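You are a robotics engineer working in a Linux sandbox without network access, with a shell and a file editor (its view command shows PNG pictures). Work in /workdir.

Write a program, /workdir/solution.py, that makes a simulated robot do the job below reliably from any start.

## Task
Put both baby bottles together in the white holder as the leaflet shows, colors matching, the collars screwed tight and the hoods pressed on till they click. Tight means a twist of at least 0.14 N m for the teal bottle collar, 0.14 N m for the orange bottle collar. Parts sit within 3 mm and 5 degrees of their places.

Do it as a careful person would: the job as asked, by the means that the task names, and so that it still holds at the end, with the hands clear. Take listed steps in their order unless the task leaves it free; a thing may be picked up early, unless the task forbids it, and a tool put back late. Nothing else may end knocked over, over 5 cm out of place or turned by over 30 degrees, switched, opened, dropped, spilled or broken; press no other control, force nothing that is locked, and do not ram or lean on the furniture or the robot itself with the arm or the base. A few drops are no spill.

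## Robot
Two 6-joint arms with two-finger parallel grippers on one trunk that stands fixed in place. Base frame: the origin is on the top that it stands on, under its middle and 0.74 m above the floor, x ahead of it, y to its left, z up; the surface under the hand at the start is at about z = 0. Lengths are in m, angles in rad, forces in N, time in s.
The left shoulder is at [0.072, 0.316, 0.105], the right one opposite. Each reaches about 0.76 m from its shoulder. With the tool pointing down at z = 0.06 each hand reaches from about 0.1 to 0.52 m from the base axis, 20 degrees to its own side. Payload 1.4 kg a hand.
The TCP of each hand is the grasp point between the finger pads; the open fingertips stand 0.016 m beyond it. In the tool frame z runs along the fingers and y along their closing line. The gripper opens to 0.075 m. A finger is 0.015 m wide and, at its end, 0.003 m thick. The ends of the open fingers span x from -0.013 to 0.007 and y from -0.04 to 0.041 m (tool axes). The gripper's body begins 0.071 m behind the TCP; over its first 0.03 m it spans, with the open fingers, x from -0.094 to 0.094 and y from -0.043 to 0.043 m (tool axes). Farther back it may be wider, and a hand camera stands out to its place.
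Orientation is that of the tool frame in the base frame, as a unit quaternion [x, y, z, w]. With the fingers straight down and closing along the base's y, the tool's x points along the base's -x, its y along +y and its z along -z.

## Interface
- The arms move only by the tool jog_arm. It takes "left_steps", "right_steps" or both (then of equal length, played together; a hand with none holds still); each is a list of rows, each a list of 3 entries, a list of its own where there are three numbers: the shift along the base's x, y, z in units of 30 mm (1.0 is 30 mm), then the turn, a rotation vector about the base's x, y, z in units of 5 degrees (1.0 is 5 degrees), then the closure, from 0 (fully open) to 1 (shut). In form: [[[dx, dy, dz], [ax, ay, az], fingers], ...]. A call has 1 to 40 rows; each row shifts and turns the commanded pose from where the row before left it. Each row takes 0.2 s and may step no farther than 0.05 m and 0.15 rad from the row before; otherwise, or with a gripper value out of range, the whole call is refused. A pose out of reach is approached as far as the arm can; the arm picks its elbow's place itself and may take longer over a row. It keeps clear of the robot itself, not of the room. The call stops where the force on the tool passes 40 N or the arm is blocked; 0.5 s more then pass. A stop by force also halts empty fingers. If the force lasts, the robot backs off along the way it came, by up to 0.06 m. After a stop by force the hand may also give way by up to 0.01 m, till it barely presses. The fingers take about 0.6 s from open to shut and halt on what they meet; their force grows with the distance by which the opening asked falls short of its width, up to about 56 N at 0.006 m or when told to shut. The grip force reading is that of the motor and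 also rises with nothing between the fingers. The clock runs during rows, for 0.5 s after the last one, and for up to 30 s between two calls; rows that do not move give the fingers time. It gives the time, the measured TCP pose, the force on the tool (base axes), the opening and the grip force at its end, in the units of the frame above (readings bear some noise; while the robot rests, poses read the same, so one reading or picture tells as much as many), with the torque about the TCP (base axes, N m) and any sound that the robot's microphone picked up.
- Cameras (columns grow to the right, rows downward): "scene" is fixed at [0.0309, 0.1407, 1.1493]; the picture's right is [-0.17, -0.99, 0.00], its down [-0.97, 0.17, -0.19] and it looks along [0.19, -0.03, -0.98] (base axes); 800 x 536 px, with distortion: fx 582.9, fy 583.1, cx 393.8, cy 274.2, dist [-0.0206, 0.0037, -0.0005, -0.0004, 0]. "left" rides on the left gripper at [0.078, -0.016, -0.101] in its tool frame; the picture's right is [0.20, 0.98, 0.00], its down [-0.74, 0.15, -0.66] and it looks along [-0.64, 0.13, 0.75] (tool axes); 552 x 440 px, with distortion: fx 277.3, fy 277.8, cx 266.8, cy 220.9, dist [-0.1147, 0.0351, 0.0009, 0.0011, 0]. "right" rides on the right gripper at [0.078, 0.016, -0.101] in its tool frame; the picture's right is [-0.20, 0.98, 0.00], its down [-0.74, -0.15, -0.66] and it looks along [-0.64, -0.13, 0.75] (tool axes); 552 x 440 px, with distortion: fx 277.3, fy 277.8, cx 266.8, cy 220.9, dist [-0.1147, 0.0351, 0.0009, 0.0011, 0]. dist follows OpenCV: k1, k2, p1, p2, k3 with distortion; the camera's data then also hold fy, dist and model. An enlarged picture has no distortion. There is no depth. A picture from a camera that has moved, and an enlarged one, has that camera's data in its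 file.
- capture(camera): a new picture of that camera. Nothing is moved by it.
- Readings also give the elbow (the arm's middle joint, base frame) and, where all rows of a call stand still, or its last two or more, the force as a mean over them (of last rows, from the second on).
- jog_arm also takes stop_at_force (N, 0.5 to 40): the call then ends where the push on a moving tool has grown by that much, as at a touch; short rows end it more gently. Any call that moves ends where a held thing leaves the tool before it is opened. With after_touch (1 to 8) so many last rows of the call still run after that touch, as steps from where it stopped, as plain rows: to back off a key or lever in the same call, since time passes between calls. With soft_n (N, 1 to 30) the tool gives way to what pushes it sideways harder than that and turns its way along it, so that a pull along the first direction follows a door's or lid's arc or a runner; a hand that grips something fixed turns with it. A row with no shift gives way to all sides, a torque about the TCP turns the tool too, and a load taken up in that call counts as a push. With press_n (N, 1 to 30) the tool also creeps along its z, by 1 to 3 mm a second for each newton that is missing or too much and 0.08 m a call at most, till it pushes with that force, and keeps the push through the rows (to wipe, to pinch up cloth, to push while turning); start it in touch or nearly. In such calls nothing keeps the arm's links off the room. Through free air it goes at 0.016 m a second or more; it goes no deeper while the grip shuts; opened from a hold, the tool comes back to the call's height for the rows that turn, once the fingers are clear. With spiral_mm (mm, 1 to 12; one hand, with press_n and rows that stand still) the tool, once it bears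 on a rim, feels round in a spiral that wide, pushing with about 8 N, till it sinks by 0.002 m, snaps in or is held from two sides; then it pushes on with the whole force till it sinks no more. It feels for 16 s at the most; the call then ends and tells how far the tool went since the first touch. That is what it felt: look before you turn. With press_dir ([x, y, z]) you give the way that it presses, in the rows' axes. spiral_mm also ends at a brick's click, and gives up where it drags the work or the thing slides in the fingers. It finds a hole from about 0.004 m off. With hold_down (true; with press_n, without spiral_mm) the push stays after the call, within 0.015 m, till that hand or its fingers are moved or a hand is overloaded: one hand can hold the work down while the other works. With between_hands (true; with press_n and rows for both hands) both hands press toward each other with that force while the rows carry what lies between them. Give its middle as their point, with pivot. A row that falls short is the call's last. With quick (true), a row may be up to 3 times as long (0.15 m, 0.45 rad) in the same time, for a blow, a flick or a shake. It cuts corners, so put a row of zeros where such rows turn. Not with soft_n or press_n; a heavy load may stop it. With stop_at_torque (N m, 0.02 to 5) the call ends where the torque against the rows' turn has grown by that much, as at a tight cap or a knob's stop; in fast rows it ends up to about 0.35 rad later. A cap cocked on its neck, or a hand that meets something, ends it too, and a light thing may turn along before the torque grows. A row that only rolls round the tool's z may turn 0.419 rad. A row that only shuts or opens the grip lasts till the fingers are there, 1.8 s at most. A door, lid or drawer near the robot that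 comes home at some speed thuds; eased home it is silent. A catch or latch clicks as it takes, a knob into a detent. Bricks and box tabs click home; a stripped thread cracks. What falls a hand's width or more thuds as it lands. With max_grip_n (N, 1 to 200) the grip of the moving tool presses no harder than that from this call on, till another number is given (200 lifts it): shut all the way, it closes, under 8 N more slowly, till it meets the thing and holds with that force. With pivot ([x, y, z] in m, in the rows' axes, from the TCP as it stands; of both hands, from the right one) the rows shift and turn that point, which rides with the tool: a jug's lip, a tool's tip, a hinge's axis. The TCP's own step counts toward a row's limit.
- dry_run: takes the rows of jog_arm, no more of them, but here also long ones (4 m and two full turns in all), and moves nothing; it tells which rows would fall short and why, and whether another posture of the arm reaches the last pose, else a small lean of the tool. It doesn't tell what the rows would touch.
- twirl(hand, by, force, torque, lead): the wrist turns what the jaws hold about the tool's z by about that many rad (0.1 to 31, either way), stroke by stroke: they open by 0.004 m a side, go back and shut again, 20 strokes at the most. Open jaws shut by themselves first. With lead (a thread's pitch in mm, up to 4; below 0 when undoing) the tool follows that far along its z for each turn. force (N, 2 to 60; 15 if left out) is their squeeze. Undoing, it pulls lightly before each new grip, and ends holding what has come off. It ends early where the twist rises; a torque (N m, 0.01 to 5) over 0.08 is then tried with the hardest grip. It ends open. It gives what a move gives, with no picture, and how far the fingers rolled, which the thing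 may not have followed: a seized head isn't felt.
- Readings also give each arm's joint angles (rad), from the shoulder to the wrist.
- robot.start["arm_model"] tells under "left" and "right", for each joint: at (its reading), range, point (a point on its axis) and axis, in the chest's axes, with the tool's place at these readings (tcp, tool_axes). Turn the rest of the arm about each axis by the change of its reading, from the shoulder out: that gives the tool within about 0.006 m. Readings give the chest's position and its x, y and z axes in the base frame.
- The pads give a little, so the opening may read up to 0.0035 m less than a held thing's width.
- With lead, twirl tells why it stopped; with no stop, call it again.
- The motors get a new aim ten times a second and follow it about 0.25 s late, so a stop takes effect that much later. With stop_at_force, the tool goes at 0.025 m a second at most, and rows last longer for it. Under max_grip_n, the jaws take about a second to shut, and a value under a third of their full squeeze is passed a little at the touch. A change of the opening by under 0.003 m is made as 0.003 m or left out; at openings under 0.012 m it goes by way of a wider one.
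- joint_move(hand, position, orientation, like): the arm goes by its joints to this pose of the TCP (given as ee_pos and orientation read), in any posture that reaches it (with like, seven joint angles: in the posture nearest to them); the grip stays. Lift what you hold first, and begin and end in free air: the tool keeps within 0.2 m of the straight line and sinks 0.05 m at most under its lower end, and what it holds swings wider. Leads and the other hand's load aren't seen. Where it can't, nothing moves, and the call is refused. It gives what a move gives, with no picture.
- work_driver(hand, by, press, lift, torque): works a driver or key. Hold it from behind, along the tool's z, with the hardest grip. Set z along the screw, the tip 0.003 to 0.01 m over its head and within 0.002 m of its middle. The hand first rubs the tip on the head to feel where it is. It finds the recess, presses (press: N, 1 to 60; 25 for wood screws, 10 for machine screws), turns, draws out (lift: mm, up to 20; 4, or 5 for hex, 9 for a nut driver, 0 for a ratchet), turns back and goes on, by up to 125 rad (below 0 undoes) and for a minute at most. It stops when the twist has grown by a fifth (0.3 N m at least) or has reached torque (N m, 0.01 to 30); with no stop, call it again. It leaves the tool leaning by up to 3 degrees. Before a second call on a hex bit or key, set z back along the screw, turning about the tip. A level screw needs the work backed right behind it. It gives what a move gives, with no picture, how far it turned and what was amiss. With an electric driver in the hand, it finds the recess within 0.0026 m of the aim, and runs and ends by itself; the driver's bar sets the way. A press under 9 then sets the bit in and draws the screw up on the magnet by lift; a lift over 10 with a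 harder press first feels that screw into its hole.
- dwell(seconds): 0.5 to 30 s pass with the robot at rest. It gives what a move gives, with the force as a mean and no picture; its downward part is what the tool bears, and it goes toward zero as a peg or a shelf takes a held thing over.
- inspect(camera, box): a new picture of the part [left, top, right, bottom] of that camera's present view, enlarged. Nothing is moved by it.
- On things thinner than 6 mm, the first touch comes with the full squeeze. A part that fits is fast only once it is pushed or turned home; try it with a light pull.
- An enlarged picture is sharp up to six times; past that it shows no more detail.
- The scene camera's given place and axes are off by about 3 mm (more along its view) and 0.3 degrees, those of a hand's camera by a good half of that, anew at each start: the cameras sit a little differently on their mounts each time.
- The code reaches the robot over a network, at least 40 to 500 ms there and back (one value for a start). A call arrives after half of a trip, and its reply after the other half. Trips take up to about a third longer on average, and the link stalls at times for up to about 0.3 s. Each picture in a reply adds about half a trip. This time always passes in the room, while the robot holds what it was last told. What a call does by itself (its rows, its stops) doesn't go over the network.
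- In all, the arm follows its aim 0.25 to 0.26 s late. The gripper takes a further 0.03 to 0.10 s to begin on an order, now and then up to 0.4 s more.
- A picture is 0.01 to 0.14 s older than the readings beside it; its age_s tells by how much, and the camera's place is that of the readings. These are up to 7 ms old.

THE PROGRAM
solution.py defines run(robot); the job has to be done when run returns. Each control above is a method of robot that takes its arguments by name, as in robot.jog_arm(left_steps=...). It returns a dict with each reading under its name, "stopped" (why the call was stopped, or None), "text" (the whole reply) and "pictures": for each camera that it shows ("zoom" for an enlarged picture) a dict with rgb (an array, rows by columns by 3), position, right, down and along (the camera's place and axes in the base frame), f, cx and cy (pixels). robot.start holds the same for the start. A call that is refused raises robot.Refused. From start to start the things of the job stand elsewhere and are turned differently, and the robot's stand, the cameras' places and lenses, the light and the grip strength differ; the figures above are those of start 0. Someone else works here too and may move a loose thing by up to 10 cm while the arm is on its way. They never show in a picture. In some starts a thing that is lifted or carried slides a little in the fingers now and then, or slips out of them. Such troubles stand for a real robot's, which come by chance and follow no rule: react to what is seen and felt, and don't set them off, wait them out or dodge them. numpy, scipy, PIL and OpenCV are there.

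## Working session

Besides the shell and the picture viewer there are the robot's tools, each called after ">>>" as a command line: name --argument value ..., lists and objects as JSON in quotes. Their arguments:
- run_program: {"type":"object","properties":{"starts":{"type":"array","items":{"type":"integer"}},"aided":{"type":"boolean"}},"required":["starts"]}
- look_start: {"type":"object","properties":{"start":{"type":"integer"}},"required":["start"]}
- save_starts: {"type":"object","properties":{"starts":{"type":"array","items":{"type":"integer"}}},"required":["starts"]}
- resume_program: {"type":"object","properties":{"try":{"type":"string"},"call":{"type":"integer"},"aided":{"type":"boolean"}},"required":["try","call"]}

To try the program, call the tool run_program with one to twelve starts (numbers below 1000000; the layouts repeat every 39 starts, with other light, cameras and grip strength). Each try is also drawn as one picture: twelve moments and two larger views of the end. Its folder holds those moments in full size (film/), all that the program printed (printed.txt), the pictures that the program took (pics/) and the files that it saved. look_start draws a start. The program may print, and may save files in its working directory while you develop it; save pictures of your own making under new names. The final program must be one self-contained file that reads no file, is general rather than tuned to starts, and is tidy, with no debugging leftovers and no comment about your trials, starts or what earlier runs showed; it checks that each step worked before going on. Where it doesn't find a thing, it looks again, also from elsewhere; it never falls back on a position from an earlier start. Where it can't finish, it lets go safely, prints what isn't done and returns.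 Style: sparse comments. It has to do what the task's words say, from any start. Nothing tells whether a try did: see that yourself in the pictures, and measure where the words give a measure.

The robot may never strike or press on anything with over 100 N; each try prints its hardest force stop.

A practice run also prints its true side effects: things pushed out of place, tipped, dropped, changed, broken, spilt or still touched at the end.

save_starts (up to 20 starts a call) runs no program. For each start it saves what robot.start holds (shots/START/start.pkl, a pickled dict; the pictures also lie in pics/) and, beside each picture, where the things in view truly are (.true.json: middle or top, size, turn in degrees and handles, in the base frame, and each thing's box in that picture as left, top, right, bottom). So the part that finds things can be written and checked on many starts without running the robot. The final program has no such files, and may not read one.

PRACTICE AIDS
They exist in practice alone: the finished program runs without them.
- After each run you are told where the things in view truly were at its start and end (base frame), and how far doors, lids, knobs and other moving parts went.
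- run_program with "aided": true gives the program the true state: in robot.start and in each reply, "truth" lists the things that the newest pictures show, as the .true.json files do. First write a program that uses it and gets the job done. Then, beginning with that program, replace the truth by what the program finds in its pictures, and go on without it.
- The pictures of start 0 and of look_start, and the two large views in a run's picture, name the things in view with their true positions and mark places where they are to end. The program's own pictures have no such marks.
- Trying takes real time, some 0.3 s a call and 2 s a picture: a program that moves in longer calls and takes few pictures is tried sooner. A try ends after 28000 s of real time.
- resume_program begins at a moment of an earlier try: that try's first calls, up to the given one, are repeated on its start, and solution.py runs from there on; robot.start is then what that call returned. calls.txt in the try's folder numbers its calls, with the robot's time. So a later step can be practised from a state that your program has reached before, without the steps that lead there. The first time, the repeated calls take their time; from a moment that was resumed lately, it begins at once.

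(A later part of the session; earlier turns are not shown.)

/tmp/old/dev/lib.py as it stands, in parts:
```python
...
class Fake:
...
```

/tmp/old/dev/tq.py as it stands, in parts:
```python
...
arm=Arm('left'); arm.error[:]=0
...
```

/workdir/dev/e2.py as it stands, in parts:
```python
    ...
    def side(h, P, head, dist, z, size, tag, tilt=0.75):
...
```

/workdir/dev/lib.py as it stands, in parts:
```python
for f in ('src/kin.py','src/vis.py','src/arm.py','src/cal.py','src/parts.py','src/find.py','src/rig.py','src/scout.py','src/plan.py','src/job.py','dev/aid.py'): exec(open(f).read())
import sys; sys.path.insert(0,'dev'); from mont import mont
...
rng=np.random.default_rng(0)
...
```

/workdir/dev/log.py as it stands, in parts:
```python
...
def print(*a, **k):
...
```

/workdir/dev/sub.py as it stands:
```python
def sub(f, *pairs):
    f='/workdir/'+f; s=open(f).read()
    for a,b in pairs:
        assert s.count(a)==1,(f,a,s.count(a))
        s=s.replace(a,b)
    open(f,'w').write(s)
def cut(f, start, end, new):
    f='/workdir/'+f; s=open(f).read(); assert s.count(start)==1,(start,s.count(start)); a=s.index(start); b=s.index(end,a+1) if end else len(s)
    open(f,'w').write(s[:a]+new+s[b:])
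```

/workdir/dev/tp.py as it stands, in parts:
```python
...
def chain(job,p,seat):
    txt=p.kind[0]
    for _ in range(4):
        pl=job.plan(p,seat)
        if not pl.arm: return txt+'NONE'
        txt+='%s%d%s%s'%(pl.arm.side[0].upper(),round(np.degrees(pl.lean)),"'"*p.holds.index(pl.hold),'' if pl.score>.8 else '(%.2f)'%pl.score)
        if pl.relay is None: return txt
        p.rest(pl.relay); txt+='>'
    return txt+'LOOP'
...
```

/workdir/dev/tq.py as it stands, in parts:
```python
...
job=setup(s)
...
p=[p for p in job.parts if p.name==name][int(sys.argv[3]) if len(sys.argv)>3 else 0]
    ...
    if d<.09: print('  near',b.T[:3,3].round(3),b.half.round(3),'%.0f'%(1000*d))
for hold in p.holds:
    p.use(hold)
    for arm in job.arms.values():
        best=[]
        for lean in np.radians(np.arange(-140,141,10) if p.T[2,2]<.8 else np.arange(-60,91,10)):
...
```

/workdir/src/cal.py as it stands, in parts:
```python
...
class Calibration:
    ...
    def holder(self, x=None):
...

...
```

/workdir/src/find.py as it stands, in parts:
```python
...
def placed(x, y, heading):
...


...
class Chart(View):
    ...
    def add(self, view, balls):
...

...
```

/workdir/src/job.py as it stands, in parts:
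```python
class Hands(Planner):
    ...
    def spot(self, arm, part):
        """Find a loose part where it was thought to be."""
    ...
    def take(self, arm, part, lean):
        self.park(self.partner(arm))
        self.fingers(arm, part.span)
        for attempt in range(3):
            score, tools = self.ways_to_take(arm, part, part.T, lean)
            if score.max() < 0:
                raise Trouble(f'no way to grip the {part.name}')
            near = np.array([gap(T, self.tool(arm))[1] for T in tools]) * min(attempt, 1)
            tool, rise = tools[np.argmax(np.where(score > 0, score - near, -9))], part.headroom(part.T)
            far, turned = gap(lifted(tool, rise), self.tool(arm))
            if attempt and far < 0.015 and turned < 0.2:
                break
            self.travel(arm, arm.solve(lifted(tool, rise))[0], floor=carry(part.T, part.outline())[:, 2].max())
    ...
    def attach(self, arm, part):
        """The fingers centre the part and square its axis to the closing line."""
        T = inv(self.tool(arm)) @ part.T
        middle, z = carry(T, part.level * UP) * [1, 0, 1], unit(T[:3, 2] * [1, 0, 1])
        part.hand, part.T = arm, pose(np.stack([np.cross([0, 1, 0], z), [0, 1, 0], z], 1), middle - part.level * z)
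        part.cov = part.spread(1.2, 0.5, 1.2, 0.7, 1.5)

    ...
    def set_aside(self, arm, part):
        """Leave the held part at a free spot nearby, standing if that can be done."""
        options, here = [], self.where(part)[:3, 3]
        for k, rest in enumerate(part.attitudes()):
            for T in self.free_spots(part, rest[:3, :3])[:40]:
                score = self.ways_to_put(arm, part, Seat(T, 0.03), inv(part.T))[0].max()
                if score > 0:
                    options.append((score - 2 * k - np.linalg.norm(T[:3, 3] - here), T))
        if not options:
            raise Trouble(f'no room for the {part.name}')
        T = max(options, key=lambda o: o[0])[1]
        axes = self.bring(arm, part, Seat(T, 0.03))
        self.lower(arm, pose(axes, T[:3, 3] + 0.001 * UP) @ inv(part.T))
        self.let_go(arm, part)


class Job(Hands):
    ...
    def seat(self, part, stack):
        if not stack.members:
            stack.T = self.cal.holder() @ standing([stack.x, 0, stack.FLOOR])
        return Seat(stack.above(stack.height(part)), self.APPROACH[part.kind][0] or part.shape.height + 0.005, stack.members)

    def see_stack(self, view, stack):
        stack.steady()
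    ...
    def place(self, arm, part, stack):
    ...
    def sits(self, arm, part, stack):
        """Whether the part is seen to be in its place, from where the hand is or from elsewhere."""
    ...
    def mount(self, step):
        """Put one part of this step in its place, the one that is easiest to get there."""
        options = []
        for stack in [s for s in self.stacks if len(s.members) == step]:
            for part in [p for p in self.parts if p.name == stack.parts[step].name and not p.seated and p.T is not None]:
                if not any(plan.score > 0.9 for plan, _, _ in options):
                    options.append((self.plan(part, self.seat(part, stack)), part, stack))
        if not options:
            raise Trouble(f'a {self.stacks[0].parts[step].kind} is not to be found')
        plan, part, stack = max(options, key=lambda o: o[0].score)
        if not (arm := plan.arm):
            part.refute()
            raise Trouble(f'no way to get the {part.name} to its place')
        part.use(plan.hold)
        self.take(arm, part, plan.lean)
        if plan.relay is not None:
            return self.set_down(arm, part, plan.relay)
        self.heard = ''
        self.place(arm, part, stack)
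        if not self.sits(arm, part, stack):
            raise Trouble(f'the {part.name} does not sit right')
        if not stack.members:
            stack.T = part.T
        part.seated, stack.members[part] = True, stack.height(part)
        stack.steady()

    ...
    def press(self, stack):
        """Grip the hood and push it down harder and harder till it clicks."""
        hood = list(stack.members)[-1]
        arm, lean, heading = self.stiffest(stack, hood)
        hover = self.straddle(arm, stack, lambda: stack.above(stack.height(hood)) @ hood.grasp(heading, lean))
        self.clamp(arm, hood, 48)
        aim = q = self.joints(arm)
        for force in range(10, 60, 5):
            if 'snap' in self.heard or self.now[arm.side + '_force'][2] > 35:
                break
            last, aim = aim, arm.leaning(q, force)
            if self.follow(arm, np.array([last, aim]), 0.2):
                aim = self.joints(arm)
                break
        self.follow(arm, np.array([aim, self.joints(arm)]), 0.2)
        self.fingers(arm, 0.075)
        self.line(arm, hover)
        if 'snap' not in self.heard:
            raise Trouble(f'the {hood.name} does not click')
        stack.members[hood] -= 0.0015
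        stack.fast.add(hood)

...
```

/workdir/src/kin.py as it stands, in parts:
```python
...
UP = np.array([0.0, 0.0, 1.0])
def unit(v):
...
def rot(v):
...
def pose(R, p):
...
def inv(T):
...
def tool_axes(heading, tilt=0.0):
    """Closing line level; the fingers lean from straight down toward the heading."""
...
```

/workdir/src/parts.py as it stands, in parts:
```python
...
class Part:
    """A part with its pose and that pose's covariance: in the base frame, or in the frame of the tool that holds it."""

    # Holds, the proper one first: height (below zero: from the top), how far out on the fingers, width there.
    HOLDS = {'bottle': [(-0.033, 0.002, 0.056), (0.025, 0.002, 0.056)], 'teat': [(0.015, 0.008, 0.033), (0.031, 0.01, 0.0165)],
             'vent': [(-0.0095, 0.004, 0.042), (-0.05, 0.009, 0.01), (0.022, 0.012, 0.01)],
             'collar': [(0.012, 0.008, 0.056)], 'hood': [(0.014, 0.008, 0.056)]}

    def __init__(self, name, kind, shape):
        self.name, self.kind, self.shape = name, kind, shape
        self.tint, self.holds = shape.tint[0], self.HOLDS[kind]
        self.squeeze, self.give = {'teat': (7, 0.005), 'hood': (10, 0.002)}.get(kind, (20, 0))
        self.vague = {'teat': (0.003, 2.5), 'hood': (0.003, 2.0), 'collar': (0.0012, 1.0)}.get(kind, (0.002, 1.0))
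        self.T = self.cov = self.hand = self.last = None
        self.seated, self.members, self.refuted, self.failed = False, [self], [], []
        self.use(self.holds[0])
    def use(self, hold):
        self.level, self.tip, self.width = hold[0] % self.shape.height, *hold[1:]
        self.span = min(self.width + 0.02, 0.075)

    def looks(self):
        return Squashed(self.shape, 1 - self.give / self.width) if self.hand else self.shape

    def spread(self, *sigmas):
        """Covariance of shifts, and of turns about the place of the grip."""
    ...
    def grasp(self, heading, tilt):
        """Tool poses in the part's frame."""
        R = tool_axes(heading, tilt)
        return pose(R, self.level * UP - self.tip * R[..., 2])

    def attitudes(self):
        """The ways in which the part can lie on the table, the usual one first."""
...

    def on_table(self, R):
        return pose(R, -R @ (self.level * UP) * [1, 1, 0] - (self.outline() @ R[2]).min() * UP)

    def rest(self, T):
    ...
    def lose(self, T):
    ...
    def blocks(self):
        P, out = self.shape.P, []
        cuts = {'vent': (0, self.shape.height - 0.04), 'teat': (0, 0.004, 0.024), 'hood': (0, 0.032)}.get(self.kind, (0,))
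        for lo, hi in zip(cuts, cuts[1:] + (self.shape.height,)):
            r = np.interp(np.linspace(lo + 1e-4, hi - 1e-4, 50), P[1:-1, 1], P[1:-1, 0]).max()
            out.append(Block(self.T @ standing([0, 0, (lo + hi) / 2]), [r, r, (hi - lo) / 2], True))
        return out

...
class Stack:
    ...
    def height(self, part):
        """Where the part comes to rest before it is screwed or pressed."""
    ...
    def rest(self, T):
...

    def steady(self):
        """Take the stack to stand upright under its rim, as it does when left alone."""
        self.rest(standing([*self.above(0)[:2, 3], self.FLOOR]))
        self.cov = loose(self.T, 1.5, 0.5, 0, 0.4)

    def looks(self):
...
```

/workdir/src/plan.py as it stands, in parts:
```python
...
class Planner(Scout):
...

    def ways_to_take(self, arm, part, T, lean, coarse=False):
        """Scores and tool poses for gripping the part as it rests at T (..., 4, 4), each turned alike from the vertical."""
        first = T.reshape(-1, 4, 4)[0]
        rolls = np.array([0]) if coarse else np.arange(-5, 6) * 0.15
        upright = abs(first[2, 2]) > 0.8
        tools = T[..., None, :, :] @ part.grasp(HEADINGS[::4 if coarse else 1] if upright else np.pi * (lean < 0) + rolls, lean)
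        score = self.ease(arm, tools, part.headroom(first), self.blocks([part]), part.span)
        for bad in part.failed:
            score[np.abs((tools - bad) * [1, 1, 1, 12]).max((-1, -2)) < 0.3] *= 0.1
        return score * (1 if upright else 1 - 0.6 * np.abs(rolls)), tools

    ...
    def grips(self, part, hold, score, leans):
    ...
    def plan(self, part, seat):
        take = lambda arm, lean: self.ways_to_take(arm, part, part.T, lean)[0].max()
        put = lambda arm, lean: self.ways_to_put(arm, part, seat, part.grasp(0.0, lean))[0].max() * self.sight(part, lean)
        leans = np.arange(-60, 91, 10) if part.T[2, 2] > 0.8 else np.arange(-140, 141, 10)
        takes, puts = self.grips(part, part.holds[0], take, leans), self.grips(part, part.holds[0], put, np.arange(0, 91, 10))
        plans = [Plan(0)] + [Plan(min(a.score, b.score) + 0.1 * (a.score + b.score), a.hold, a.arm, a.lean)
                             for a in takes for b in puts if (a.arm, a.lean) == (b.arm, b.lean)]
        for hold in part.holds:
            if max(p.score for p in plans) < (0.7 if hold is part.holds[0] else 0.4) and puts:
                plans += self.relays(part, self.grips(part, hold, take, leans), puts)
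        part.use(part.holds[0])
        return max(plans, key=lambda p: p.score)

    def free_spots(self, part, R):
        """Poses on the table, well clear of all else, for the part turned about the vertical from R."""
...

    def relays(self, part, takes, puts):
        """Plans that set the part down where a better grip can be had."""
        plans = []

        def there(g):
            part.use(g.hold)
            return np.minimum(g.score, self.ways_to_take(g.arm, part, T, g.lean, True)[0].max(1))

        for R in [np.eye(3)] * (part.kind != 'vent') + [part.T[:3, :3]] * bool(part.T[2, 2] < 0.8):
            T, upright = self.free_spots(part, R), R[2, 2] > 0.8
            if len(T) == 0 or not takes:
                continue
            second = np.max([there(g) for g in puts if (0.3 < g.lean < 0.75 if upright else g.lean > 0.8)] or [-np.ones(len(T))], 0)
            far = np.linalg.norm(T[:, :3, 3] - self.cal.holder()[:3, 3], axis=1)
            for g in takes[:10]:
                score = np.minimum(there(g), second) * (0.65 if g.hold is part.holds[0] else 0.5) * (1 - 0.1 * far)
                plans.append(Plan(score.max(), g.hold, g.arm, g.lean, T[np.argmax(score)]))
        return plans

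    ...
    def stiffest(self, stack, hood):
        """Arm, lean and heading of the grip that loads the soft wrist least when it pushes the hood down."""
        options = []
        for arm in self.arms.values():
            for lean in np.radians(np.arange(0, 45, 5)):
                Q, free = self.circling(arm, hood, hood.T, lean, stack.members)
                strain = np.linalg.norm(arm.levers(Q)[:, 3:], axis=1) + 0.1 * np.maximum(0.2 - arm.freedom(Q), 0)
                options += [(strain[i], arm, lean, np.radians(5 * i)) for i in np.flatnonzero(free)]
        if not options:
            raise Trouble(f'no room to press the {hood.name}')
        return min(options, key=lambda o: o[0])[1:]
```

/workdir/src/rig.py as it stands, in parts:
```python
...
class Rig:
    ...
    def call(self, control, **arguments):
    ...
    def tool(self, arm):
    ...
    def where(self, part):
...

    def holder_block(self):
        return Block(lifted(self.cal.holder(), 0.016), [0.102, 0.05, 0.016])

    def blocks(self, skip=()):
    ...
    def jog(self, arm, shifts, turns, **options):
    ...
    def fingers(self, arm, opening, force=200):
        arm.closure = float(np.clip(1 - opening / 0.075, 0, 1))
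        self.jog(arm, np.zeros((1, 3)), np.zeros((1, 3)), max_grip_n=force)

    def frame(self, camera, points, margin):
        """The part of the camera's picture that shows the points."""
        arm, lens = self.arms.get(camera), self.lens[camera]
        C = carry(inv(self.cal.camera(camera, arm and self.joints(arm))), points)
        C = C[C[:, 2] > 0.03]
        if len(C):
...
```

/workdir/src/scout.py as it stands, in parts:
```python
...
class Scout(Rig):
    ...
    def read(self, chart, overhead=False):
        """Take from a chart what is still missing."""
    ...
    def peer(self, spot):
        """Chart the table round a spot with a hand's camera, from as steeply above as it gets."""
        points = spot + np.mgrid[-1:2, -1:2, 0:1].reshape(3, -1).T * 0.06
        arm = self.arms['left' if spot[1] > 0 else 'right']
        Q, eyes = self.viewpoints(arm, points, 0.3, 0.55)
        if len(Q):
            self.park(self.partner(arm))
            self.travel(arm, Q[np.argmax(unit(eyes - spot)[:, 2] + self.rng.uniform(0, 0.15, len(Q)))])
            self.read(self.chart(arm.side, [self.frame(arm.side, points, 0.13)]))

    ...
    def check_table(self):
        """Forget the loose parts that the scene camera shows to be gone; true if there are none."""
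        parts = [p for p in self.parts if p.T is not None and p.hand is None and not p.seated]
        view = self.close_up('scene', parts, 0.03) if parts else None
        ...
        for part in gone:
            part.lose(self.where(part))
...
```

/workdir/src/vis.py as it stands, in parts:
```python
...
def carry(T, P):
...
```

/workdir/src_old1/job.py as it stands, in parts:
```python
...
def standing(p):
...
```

```bash
cd /workdir && sed -i "1s/.*/exec(open('dev\/tp.py').read().split('\\\\nif __name__')[0])/" dev/tq.py && head -1 dev/tq.py; export OMP_NUM_THREADS=1; python dev/tq.py 3 'short vent'; python dev/tq.py 19 'short vent'; python dev/tq.py 18 'orange collar';python dev/tq.py 28 'short vent'; python dev/tq.py 6 'short vent'; python dev/tq.py 11 'teal collar'
```

```text
exec(open('dev/tp.py').read().split('\nif __name__')[0])
short vent [[0.027, -0.073, 0.004], [0.051, -0.159, 0.022]] holder [ 0.22  -0.226]
  near [ 0.22  -0.226  0.016] [0.102 0.05  0.016] 78
  near [0. 0. 0.] [0.057 0.057 0.13 ] 20
  near [ 0.06 -0.3   0.  ] [0.052 0.052 0.15 ] 87
  near [ 0.06 -0.3   0.  ] [0.038 0.102 0.022] 36
(-0.0095, 0.004, 0.042) left [(np.float64(0.93), 120, -40, 4), (np.float64(0.78), 110, -40, 4), (np.float64(0.52), 130, -40, 3), (np.float64(0.47), 110, -60, 6)] | straight (np.float64(-1.0), 140, 0, 0)
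(-0.0095, 0.004, 0.042) right [(np.float64(0.59), -50, -40, 6), (np.float64(0.56), -80, -60, 5), (np.float64(0.51), -90, -60, 5), (np.float64(0.48), -70, -60, 5)] | straight (np.float64(-1.0), 140, 0, 0)
(-0.05, 0.009, 0.01) left [(np.float64(0.98), 80, 60, 5), (np.float64(0.94), 90, -60, 4), (np.float64(0.84), 70, 60, 5), (np.float64(0.79), 100, -60, 4)] | straight (np.float64(-1.0), 140, 0, 0)
(-0.05, 0.009, 0.01) right [(np.float64(1.07), 70, 60, 6), (np.float64(1.07), 60, 60, 6), (np.float64(1.06), 80, 60, 6), (np.float64(0.99), -50, -60, 4)] | straight (np.float64(-1.0), 140, 0, 0)
(0.022, 0.012, 0.01) left [(np.float64(0.46), 70, 60, 5), (np.float64(0.4), 90, -40, 3), (np.float64(0.18), 90, -60, 3), (np.float64(-1.0), 140, 60, 0)] | straight (np.float64(-1.0), 140, 0, 0)
(0.022, 0.012, 0.01) right [(np.float64(0.61), 80, 60, 7), (np.float64(0.53), 70, 60, 7), (np.float64(0.48), 60, 60, 6), (np.float64(0.47), 70, -60, 4)] | straight (np.float64(-1.0), 140, 0, 0)
short vent [[0.622, 0.58, 0.004], [0.536, 0.556, 0.022]] holder [0.386 0.147]
  near [0.585 0.301 0.132] [0.004 0.213 0.152] 30
  near [0.655 0.301 0.06 ] [0.055 0.21  0.06 ] 52
  near [0.441 0.539 0.006] [0.021 0.021 0.002] 74
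  near [0.441 0.539 0.018] [0.017 0.017 0.01 ] 77
  near [0.441 0.539 0.035] [0.007 0.007 0.007] 88
(-0.0095, 0.004, 0.042) left [(np.float64(0.6), 50, -60, 4), (np.float64(0.32), -40, -20, 7), (np.float64(0.29), 60, -60, 3), (np.float64(0.27), -50, 60, 7)] | straight (np.float64(0.17), -50, 0, 7)
(-0.0095, 0.004, 0.042) right [(np.float64(-1.0), 140, 60, 0), (np.float64(-1.0), 140, 40, 0), (np.float64(-1.0), 140, 20, 0), (np.float64(-1.0), 140, 0, 0)] | straight (np.float64(-1.0), 140, 0, 0)
(-0.05, 0.009, 0.01) left [(np.float64(0.45), -50, 40, 7), (np.float64(0.44), -40, 20, 7), (np.float64(-1.0), 140, 60, 0), (np.float64(-1.0), 140, 40, 0)] | straight (np.float64(-1.0), 140, 0, 0)
(-0.05, 0.009, 0.01) right [(np.float64(-1.0), 140, 60, 0), (np.float64(-1.0), 140, 40, 0), (np.float64(-1.0), 140, 20, 0), (np.float64(-1.0), 140, 0, 0)] | straight (np.float64(-1.0), 140, 0, 0)
(0.022, 0.012, 0.01) left [(np.float64(0.25), -40, 0, 5), (np.float64(0.13), -40, 20, 7), (np.float64(-1.0), 140, 60, 0), (np.float64(-1.0), 140, 40, 0)] | straight (np.float64(0.25), -40, 0, 5)
(0.022, 0.012, 0.01) right [(np.float64(-1.0), 140, 60, 0), (np.float64(-1.0), 140, 40, 0), (np.float64(-1.0), 140, 20, 0), (np.float64(-1.0), 140, 0, 0)] | straight (np.float64(-1.0), 140, 0, 0)
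orange collar [[0.153, -0.355, 0.0], [0.153, -0.355, 0.02]] holder [ 0.32  -0.094]
  near [ 0.26  -0.43   0.016] [0.028 0.028 0.016] 75
  near [ 0.26 -0.43  0.04] [0.022 0.022 0.008] 84
  near [ 0.06 -0.3   0.  ] [0.052 0.052 0.15 ] 29
  near [ 0.06 -0.3   0.  ] [0.038 0.102 0.022] 28
(0.012, 0.008, 0.056) left [(np.float64(-1.0), 90, 0, 0), (np.float64(-1.0), 80, 0, 0), (np.float64(-1.0), 70, 0, 0), (np.float64(-1.0), 60, 0, 0)] | straight (np.float64(-1.0), 90, 0, 0)
(0.012, 0.008, 0.056) right [(np.float64(0.19), -30, 0, 4), (np.float64(-1.0), 90, 0, 0), (np.float64(-1.0), 80, 0, 0), (np.float64(-1.0), 70, 0, 0)] | straight (np.float64(0.19), -30, 0, 4)
short vent [[0.215, 0.237, 0.004], [0.157, 0.305, 0.022]] holder [0.29  0.075]
  near [0.29  0.075 0.016] [0.102 0.05  0.016] 64
  near [0.195 0.386 0.002] [0.021 0.021 0.002] 55
  near [0.195 0.386 0.014] [0.017 0.017 0.01 ] 58
  near [0.195 0.386 0.031] [0.007 0.007 0.007] 68
  near [0.314 0.235 0.014] [0.006 0.006 0.05 ] 49
  near [0.06 0.3  0.  ] [0.052 0.052 0.15 ] 35
  near [0.06 0.3  0.  ] [0.038 0.102 0.022] 48
(-0.0095, 0.004, 0.042) left [(np.float64(0.6), -110, 60, 4), (np.float64(0.32), -80, 0, 7), (np.float64(0.3), -80, -20, 7), (np.float64(0.26), -70, 0, 7)] | straight (np.float64(0.32), -80, 0, 7)
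(-0.0095, 0.004, 0.042) right [(np.float64(0.24), 130, -40, 7), (np.float64(0.16), 130, -20, 7), (np.float64(0.08), 120, -40, 7), (np.float64(-1.0), 140, 60, 0)] | straight (np.float64(-1.0), 140, 0, 0)
(-0.05, 0.009, 0.01) left [(np.float64(1.07), 90, -60, 5), (np.float64(1.07), 80, -60, 5), (np.float64(1.07), -60, -40, 5), (np.float64(1.07), -70, -40, 5)] | straight (np.float64(0.71), -80, 0, 7)
(-0.05, 0.009, 0.01) right [(np.float64(1.1), 120, -60, 5), (np.float64(1.09), 120, -40, 5), (np.float64(0.58), 120, -20, 4), (np.float64(0.53), 110, -60, 6)] | straight (np.float64(-1.0), 140, 0, 0)
(0.022, 0.012, 0.01) left [(np.float64(1.07), 90, -60, 5), (np.float64(1.07), 80, -60, 5), (np.float64(1.07), 70, -40, 5), (np.float64(1.07), 70, -60, 5)] | straight (np.float64(0.59), -80, 0, 7)
(0.022, 0.012, 0.01) right [(np.float64(1.09), 120, -40, 5), (np.float64(1.09), 120, -60, 5), (np.float64(0.91), 110, -60, 5), (np.float64(0.81), 110, -20, 4)] | straight (np.float64(-1.0), 140, 0, 0)
short vent [[0.506, 0.057, 0.004], [0.426, 0.017, 0.022]] holder [ 0.213 -0.227]
  near [0.415 0.121 0.   ] [0.135 0.034 0.006] -6
  near [ 0.596 -0.113  0.132] [0.004 0.213 0.152] 9
(-0.0095, 0.004, 0.042) left [(np.float64(0.55), 110, 60, 4), (np.float64(0.43), -100, 60, 4), (np.float64(0.36), -90, 60, 4), (np.float64(0.28), -110, 60, 4)] | straight (np.float64(0.23), -30, 0, 5)
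(-0.0095, 0.004, 0.042) right [(np.float64(0.65), -30, 40, 4), (np.float64(0.6), -40, 40, 4), (np.float64(0.58), -50, 40, 4), (np.float64(0.56), -50, 60, 4)] | straight (np.float64(0.23), -30, 0, 5)
(-0.05, 0.009, 0.01) left [(np.float64(1.08), -50, -20, 5), (np.float64(1.07), -40, -20, 4), (np.float64(1.07), -50, -40, 6), (np.float64(1.06), -60, -20, 5)] | straight (np.float64(0.84), -40, 0, 4)
(-0.05, 0.009, 0.01) right [(np.float64(1.08), -50, -20, 4), (np.float64(1.07), -40, -20, 4), (np.float64(0.85), -40, 0, 4), (np.float64(0.84), -40, -40, 5)] | straight (np.float64(0.85), -40, 0, 4)
(0.022, 0.012, 0.01) left [(np.float64(1.09), -40, 0, 5), (np.float64(1.09), -40, -20, 5), (np.float64(1.09), -40, -40, 5), (np.float64(1.09), -40, -60, 5)] | straight (np.float64(1.09), -40, 0, 5)
(0.022, 0.012, 0.01) right [(np.float64(1.09), -40, 40, 5), (np.float64(1.09), -40, 20, 5), (np.float64(1.09), -40, 0, 5), (np.float64(1.09), -40, -20, 5)] | straight (np.float64(1.09), -40, 0, 5)
teal collar [[0.154, -0.323, 0.0], [0.154, -0.323, 0.02]] holder [0.234 0.12 ]
  near [ 0.06 -0.3   0.  ] [0.052 0.052 0.15 ] 17
  near [ 0.06 -0.3   0.  ] [0.038 0.102 0.022] 29
(0.012, 0.008, 0.056) left [(np.float64(-1.0), 90, 0, 0), (np.float64(-1.0), 80, 0, 0), (np.float64(-1.0), 70, 0, 0), (np.float64(-1.0), 60, 0, 0)] | straight (np.float64(-1.0), 90, 0, 0)
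(0.012, 0.008, 0.056) right [(np.float64(0.58), -30, 0, 31), (np.float64(0.18), -20, 0, 30), (np.float64(-1.0), 90, 0, 0), (np.float64(-1.0), 80, 0, 0)] | straight (np.float64(0.58), -30, 0, 31)
```

```bash
cd /workdir && python - <<'E'
exec(open('dev/sub.py').read())
sub('src/parts.py',
('''    # Holds, the proper one first: height (below zero: from the top), how far out on the fingers, width there.
''','''    # Holds, the proper one first: height (below zero: from the top), how far out on the fingers, width there,
    # and the angle by which the closing fingers swing a lying part round.
'''),
("""(-0.05, 0.009, 0.01), (0.022, 0.012, 0.01)],
""","""(-0.05, 0.009, 0.01), (0.022, 0.012, 0.01)]
             + [(z, 0.009, 0.01, skew) for skew in (0.45, -0.45, 0.95, -0.95) for z in (-0.053, -0.063)],
"""),
('''        self.level, self.tip, self.width = hold[0] % self.shape.height, *hold[1:]
        self.span = min(self.width + 0.02, 0.075)
''','''        self.level, self.tip, self.width, self.skew = (hold[0] % self.shape.height, *hold[1:], 0.0)[:4]
        self.span = min(self.width + 0.02 + 0.05 * abs(self.skew), 0.075)

    def swung(self):
        pivot = standing(carry(self.T, self.level * UP))
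        return pivot @ pose(rot(self.skew * UP), np.zeros(3)) @ inv(pivot) @ self.T
'''),
("cuts = {'vent': (0, self.shape.height - 0.04), 'teat'","cuts = {'vent': (0, *(self.shape.height - np.array([0.041, 0.032, 0.022]))), 'teat'"),
("'teat': (0, 0.004, 0.024), 'hood': (0, 0.032)}.get(self.kind, (0,))","'teat': (0, 0.004, 0.024),\n                'hood': (0, 0.032)}.get(self.kind, (0,))"),
('''    def on_table(self, R):''','''    def rests(self):
        """The attitudes from which the part can be picked up for use."""
        return [T[:3, :3] for T in self.attitudes() if T[2, 2] > -0.9 and (self.kind != 'collar' or T[2, 2] > 0.9)]

    def on_table(self, R):'''))
sub('src/plan.py',
('''    def ways_to_take(self, arm, part, T, lean, coarse=False):
        """Scores and tool poses for gripping the part as it rests at T (..., 4, 4), each turned alike from the vertical."""
        first = T.reshape(-1, 4, 4)[0]
''','''    def ways_to_take(self, arm, part, lean, T=None):
        """Scores and tool poses for gripping the part where it is or, more coarsely, at poses T of one attitude."""
        coarse = T is not None
        T = T if coarse else part.swung()
        first = T.reshape(-1, 4, 4)[0]
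'''),
("self.blocks([part]), part.span)\n        for bad","self.blocks([part] * (coarse or not part.skew)), part.span)\n        for bad"),
("self.ways_to_take(arm, part, part.T, lean)[0].max()","self.ways_to_take(arm, part, lean)[0].max()"),
("self.ways_to_take(g.arm, part, T, g.lean, True)","self.ways_to_take(g.arm, part, g.lean, T)"),
("if max(p.score for p in plans) < (0.7 if hold is part.holds[0] else 0.4) and puts:","if max(p.score for p in plans) < self.merit(part, hold) - 0.05 and puts:"),
("for R in [np.eye(3)] * (part.kind != 'vent') + [part.T[:3, :3]] * bool(part.T[2, 2] < 0.8):","for R in [R for R in part.rests() if R[2, 2] > 0.8 or part.T[2, 2] < 0.8]:"),
("(0.65 if g.hold is part.holds[0] else 0.5) * (1 - 0.1 * far)","self.merit(part, g.hold) * (0.9 - 0.1 * far)"),
('''    def relays(self''','''    def merit(self, part, hold):
        return 0.75 if hold is part.holds[0] else 0.55 if len(hold) == 3 else 0.45

    def relays(self'''),
("options += [(strain[i], arm,","strain += self.rng.uniform(0, 0.02 * len(hood.failed) + 1e-9, len(Q))\n                options += [(strain[i], arm,"))
sub('src/rig.py',
('''        self.jog(arm, np.zeros((1, 3)), np.zeros((1, 3)), max_grip_n=force)
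''','''        self.jog(arm, np.zeros((1, 3)), np.zeros((1, 3)), max_grip_n=force)
        for _ in range(5 if force < 12 else 0):
            before = arm.opening
            self.call('dwell', seconds=0.7)
            if before - arm.opening < 0.0004:
                break
'''))
sub('src/job.py',
("self.ways_to_take(arm, part, part.T, lean)","self.ways_to_take(arm, part, lean)"),
("T = inv(self.tool(arm)) @ part.T\n        middle","T = inv(self.tool(arm)) @ part.swung()\n        middle"),
('''        for k, rest in enumerate(part.attitudes()):
            for T in self.free_spots(part, rest[:3, :3])[:40]:''','''        for k, R in enumerate(part.rests() + [self.where(part)[:3, :3]]):
            for T in self.free_spots(part, R)[:40]:'''),
('''        options = []
        for stack in [s for s in self.stacks if len(s.members) == step]:
            for part in [p for p in self.parts if p.name == stack.parts[step].name and not p.seated and p.T is not None]:
                if not any(plan.score > 0.9 for plan, _, _ in options):
                    options.append((self.plan(part, self.seat(part, stack)), part, stack))
        if not options:
            raise Trouble''','''        options, self.heard = [], ''
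        pairs = [(p, s) for s in self.stacks if len(s.members) == step for p in self.parts if p.name == s.parts[step].name and not p.seated]
        for part, stack in pairs:
            if part.T is None and self.sits(self.arm_for(self.cal.holder()[:3, 3]), part, stack):
                return stack.add(part)
        for part, stack in pairs:
            if part.T is not None and not any(plan.score > 0.9 for plan, _, _ in options):
                options.append((self.plan(part, self.seat(part, stack)), part, stack))
        if not options:
            for part in self.loose_parts():
                part.lose(part.T)
            raise Trouble'''),
("        self.heard = ''\n        self.place(","        self.place("),
('''        if not stack.members:
            stack.T = part.T
        part.seated, stack.members[part] = True, stack.height(part)
        stack.steady()
''','''        stack.add(part)
'''),
('''        if 'snap' not in self.heard:
''','''        if 'snap' not in self.heard:
            hood.failed.append(hover)
'''))
sub('src/parts.py',
('''    def steady(self):''','''    def add(self, part):
        if not self.members:
            self.T = part.T
        part.seated, part.failed, self.members[part] = True, [], self.height(part)
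        self.steady()

    def steady(self):'''))
sub('src/rig.py',
('''    def holder_block(self):''','''    def loose_parts(self):
        return [part for part in self.parts if part.T is not None and part.hand is None and not part.seated]

    def arm_for(self, spot):
        return self.arms['left' if spot[1] > 0 else 'right']

    def holder_block(self):'''))
sub('src/scout.py',
("arm = self.arms['left' if spot[1] > 0 else 'right']","arm = self.arm_for(spot)"),
("parts = [p for p in self.parts if p.T is not None and p.hand is None and not p.seated]","parts = self.loose_parts()"))
E
./mk && sed -i 's/pl.hold),/pl.hold)*1,/' dev/tp.py && sed -i "s/\"'\"\*p.holds.index(pl.hold)\*1/\"'%d\"%p.holds.index(pl.hold)*(pl.hold is not p.holds[0])/" dev/tp.py && export OMP_NUM_THREADS=1; (python dev/tp.py 3 19 28 6 1 16 > /tmp/a.txt 2>&1 & python dev/tp.py 11 18 31 32 33 24 7 >/tmp/b.txt 2>&1; wait); cat /tmp/a.txt /tmp/b.txt
```

```text
3 . . vNONE vL120(0.69)>L60 tL30(0.71)>R30 . .~85 .~165 . . 8s
19 . . vL-40'2(0.12)>L70 . tL40(0.68) . .~105 .~165 . . 7s
28 . . vL-70'6(0.39)>L50 . . . .~105 .~160 . . 8s
6 . . vR-40'2(0.38)>R40 . tL30(0.71)>R30 . .~90 .~165 . . 9s
1 . . vL80'1(0.51)>L40 . tL50(0.72) . .~90 .~160 . . 4s
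16 . . vL100'2(0.49)>L60 . . . .~75 .~160 . . 4s
11 . bL80(0.67)>L20 vL-60(0.69)>L60 vL90(0.61) . . .~90 cR-30(0.39)>L40~160 . . 8s
18 . . . . . . cR-30(0.13)>R30~165 .~160 . . 5s
31 . . . . tL90(0.42) . .~110 .~160 . . 6s
32 . . vL90'1(0.51)>L50 . . . .~50 .~160 . . 5s
33 . . . vL100'1(0.51)>L60 . . .~95 .~165 . . 5s
24 . . . vL-100(0.56)>L50 . . .~165 .~165 . . 4s
7 . . vL110(0.71)>R60 vL-70(0.52)>R90 . . .~105 .~165 hL20(0.78) . 4s
```

```bash
cd /workdir && python - <<'E'
s=open('dev/tq.py').read()
s=s[:s.index('for hold in p.holds')]+'''for hold in p.holds:
    take = lambda arm, lean: job.ways_to_take(arm, p, lean)[0].max()
    print(hold,[(g.arm.side[0],round(np.degrees(g.lean)),round(float(g.score),2)) for g in job.grips(p,hold,take,np.arange(-140,141,10))[:5]])
'''
open('dev/tq.py','w').write(s)
E
export OMP_NUM_THREADS=1; python dev/tq.py 3 'short vent' | tail -11; python dev/tq.py 19 'short vent' | tail -11
```

```text
(-0.0095, 0.004, 0.042) []
(-0.05, 0.009, 0.01) []
(0.022, 0.012, 0.01) []
(-0.053, 0.009, 0.01, 0.45) []
(-0.063, 0.009, 0.01, 0.45) []
(-0.053, 0.009, 0.01, -0.45) []
(-0.063, 0.009, 0.01, -0.45) []
(-0.053, 0.009, 0.01, 0.95) []
(-0.063, 0.009, 0.01, 0.95) []
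(-0.053, 0.009, 0.01, -0.95) []
(-0.063, 0.009, 0.01, -0.95) []
(-0.0095, 0.004, 0.042) [('l', -50, 0.14)]
(-0.05, 0.009, 0.01) []
(0.022, 0.012, 0.01) [('l', -40, 0.25)]
(-0.053, 0.009, 0.01, 0.45) []
(-0.063, 0.009, 0.01, 0.45) []
(-0.053, 0.009, 0.01, -0.45) []
(-0.063, 0.009, 0.01, -0.45) []
(-0.053, 0.009, 0.01, 0.95) []
(-0.063, 0.009, 0.01, 0.95) []
(-0.053, 0.009, 0.01, -0.95) []
(-0.063, 0.009, 0.01, -0.95) []
```

```bash
cd /workdir && python - <<'E'
s=open('dev/tq.py').read()
s=s[:s.index('for hold in p.holds')]+'''import itertools
res=[]
for lv,sk,sp in itertools.product((-.046,-.052,-.058,-.068),np.radians([-60,-45,-30,-15,15,30,45,60]),(.034,.044,.056,.07)):
    p.use((lv,.009,.01,sk)); p.span=sp
    for arm in job.arms.values():
      for lean in np.radians([-100,-80,-60,-50,-40,60,80,100,120]):
        sc,_=job.ways_to_take(arm,p,lean)
        if sc.max()>0: res.append((round(float(sc.max()),2),lv,round(np.degrees(sk)),sp,arm.side[0],round(np.degrees(lean)),int(np.argmax(sc))))
for r in sorted(res)[::-1][:10]: print(r)
'''
open('dev/tq2.py','w').write(s)
E
export OMP_NUM_THREADS=1; (python dev/tq2.py 3 'short vent' | tail -10 > /tmp/a.txt & python dev/tq2.py 19 'short vent' | tail -10 >/tmp/b.txt; wait); cat /tmp/a.txt; echo; cat /tmp/b.txt
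```

```text
short vent [[0.027, -0.073, 0.004], [0.051, -0.159, 0.022]] holder [ 0.22  -0.226]
  near [ 0.22  -0.226  0.016] [0.102 0.05  0.016] 78
  near [0. 0. 0.] [0.057 0.057 0.13 ] 20
  near [ 0.06 -0.3   0.  ] [0.052 0.052 0.15 ] 87
  near [ 0.06 -0.3   0.  ] [0.038 0.102 0.022] 36
(0.26, -0.046, 30, 0.07, 'r', -40, 4)
(0.18, -0.052, 30, 0.07, 'r', -40, 4)
(0.11, -0.046, -30, 0.07, 'r', -40, 4)

short vent [[0.622, 0.58, 0.004], [0.536, 0.556, 0.022]] holder [0.386 0.147]
  near [0.585 0.301 0.132] [0.004 0.213 0.152] 30
  near [0.655 0.301 0.06 ] [0.055 0.21  0.06 ] 52
  near [0.441 0.539 0.006] [0.021 0.021 0.002] 74
  near [0.441 0.539 0.018] [0.017 0.017 0.01 ] 77
  near [0.441 0.539 0.035] [0.007 0.007 0.007] 88
```

>>> look_start --start 3

```text
t: 0.0
left_ee_pos: [0.3986, 0.2981, 0.12]
left_orientation: [-0.001, 1.0, -0.002, 0.003]
left_force: [-0.6, -0.5, -1.1]
left_torque: [-0.02, -0.03, 0.0]
left_opening: 0.0749
left_gripper_force: 0.1
left_joint angles: [0.003, 0.429, 0.0, 1.319, 1.388, 1.567, 0.005]
left_elbow: [0.1901, 0.2998, 0.3449]
right_ee_pos: [0.3996, -0.298, 0.1306]
right_orientation: [-0.001, 1.0, 0.002, 0.004]
right_force: [-0.7, 0.1, 0.5]
right_torque: [0.0, -0.01, 0.0]
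right_opening: 0.0749
right_gripper_force: 0.1
right_joint angles: [0.003, 0.435, 0.0, 1.271, 1.429, 1.566, 0.002]
right_elbow: [0.1909, -0.3, 0.3439]
chest position: [0.0, -0.0, 0.1049]
chest axes: [[1.0, 0.0, 0.0], [0.0, 1.0, 0.0], [0.0, 0.0, 1.0]]
pictures: runs/028_start3/pics/000_scene.png, runs/028_start3/pics/000_right.png, runs/028_start3/pics/000_left.png
```

```bash
cd /workdir && grep -n "def tool_axes" -A6 src/kin.py && python - <<'E'
exec(open('dev/sub.py').read())
sub('src/parts.py',
('''    # and the angle by which the closing fingers swing a lying part round.
''','''    # and the angle by which the closing line is askew, as between a vent's cone and its rim.
'''),
("""+ [(z, 0.009, 0.01, skew) for skew in (0.45, -0.45, 0.95, -0.95) for z in (-0.053, -0.063)],""","""+ [(-0.02, 0.005, 0.04, skew) for skew in (0.55, -0.55, 0.8, -0.8)],"""),
("self.span = min(self.width + 0.02 + 0.05 * abs(self.skew), 0.075)","self.span = min(self.width + 0.02, 0.075)"),
('''        R = tool_axes(heading, tilt)
        return pose(R, self.level * UP - self.tip * R[..., 2])''','''        R = rot([self.skew, 0, 0]) @ tool_axes(0.0, tilt)
        return placed(0, 0, heading) @ pose(R, [0, 0.01 * self.skew, self.level] - self.tip * R[:, 2])'''),
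("cuts = {'vent': (0, *(self.shape.height - np.array([0.041, 0.032, 0.022]))), 'teat'","cuts = {'vent': (0, self.shape.height - 0.04), 'teat'"),
("'teat': (0, 0.004, 0.024),\n                'hood': (0, 0.032)}.get(self.kind, (0,))","'teat': (0, 0.004, 0.024), 'hood': (0, 0.032)}.get(self.kind, (0,))"))
cut('src/parts.py','    def swung(self):','    def looks(self):\n        return Squ','')
sub('src/plan.py',("T = T if coarse else part.swung()","T = T if coarse else part.T"),("self.blocks([part] * (coarse or not part.skew))","self.blocks([part])"))
sub('src/job.py',('''        T = inv(self.tool(arm)) @ part.swung()
        middle, z = carry(T, part.level * UP) * [1, 0, 1], unit(T[:3, 2] * [1, 0, 1])
        part.hand, part.T = arm, pose(np.stack([np.cross([0, 1, 0], z), [0, 1, 0], z], 1), middle - part.level * z)
        part.cov = part.spread(1.2, 0.5, 1.2, 0.7, 1.5)
''','''        part.hand, part.T, part.cov = arm, inv(self.tool(arm)) @ part.T, part.spread(4, 4, 4, 12, 8)
        if not part.skew:
            middle, z = carry(part.T, part.level * UP) * [1, 0, 1], unit(part.T[:3, 2] * [1, 0, 1])
            part.T = pose(np.stack([np.cross([0, 1, 0], z), [0, 1, 0], z], 1), middle - part.level * z)
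            part.cov = part.spread(1.2, 0.5, 1.2, 0.7, 1.5)
'''))
sub('dev/tq.py',("np.arange(-140,141,10))[:5]","np.arange(-140,141,10))[:4]"))
E
./mk; export OMP_NUM_THREADS=1; python dev/tq.py 3 'short vent' | tail -7; python dev/tq.py 19 'short vent' | tail -7; (python dev/tp.py 3 19 28 6 1 16 > /tmp/a.txt 2>&1 & python dev/tp.py 11 18 31 32 33 24 7 >/tmp/b.txt 2>&1; wait); cat /tmp/a.txt /tmp/b.txt
```

```text
31:def tool_axes(heading, tilt=0.0):
32-    """Closing line level; the fingers lean from straight down toward the heading."""
33-    return rot(np.multiply.outer(heading, UP)) @ rot(np.multiply.outer(tilt, [0, -1, 0])) @ np.diag([-1.0, 1.0, -1.0])
34-
35-
36-class Kin:
37-    UPPER, FORE, BEND, WRIST, HAND, CRANK = 0.264, 0.25224, 0.24017, 0.074, 0.1663, 0.044
(-0.0095, 0.004, 0.042) []
(-0.05, 0.009, 0.01) []
(0.022, 0.012, 0.01) []
(-0.02, 0.005, 0.04, 0.55) [('r', -50, 0.53), ('r', -40, 0.19), ('r', -30, 0.11)]
(-0.02, 0.005, 0.04, -0.55) [('l', 100, 0.54), ('l', 110, 0.43), ('l', 90, 0.32)]
(-0.02, 0.005, 0.04, 0.8) [('l', 110, 0.99), ('l', 100, 0.99), ('l', 90, 0.79), ('l', 120, 0.78)]
(-0.02, 0.005, 0.04, -0.8) [('l', 110, 0.87), ('r', -40, 0.84), ('l', 100, 0.79), ('l', 90, 0.72)]
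(-0.0095, 0.004, 0.042) [('l', -50, 0.14)]
(-0.05, 0.009, 0.01) []
(0.022, 0.012, 0.01) [('l', -40, 0.25)]
(-0.02, 0.005, 0.04, 0.55) []
(-0.02, 0.005, 0.04, -0.55) []
(-0.02, 0.005, 0.04, 0.8) [('l', 50, 0.11)]
(-0.02, 0.005, 0.04, -0.8) []
3 . . vL90'6(0.27)>R50 vL120(0.69)>L60 tL40(0.71)>R30 . .~85 .~165 . . 7s
19 . . vL-40'2(0.12)>L70 . tL40(0.68) . .~105 .~165 . . 6s
28 . . vL-80'1(0.28)>R80 . . . .~105 .~160 . . 6s
6 . . vR-40'2(0.38)>R40 . tL30(0.71)>R30 . .~90 .~165 . . 7s
1 . . vL80'1(0.51)>L40 . tL50(0.72) . .~90 .~160 . . 4s
16 . . vL100'2(0.49)>L60 . . . .~75 .~160 . . 4s
11 . bL80(0.67)>L20 vL-60(0.69)>L60 vL90(0.61) . . .~90 cR-30(0.39)>L40~160 . . 6s
18 . . . . . . cR-30(0.13)>R30~165 .~160 . . 4s
31 . . . . tL90(0.42) . .~110 .~160 . . 5s
32 . . vL90'1(0.51)>L50 . . . .~50 .~160 . . 4s
33 . . . vL100'1(0.51)>L60 . . .~95 .~165 . . 4s
24 . . . vL-100(0.56)>L50 . . .~165 .~165 . . 4s
7 . . vL110(0.71)>R60 vL-70(0.52)>R90 . . .~105 .~165 hL20(0.78) . 4s
```

```bash
cd /workdir && ./mk dev/log.py
```

```text
(no output)
```

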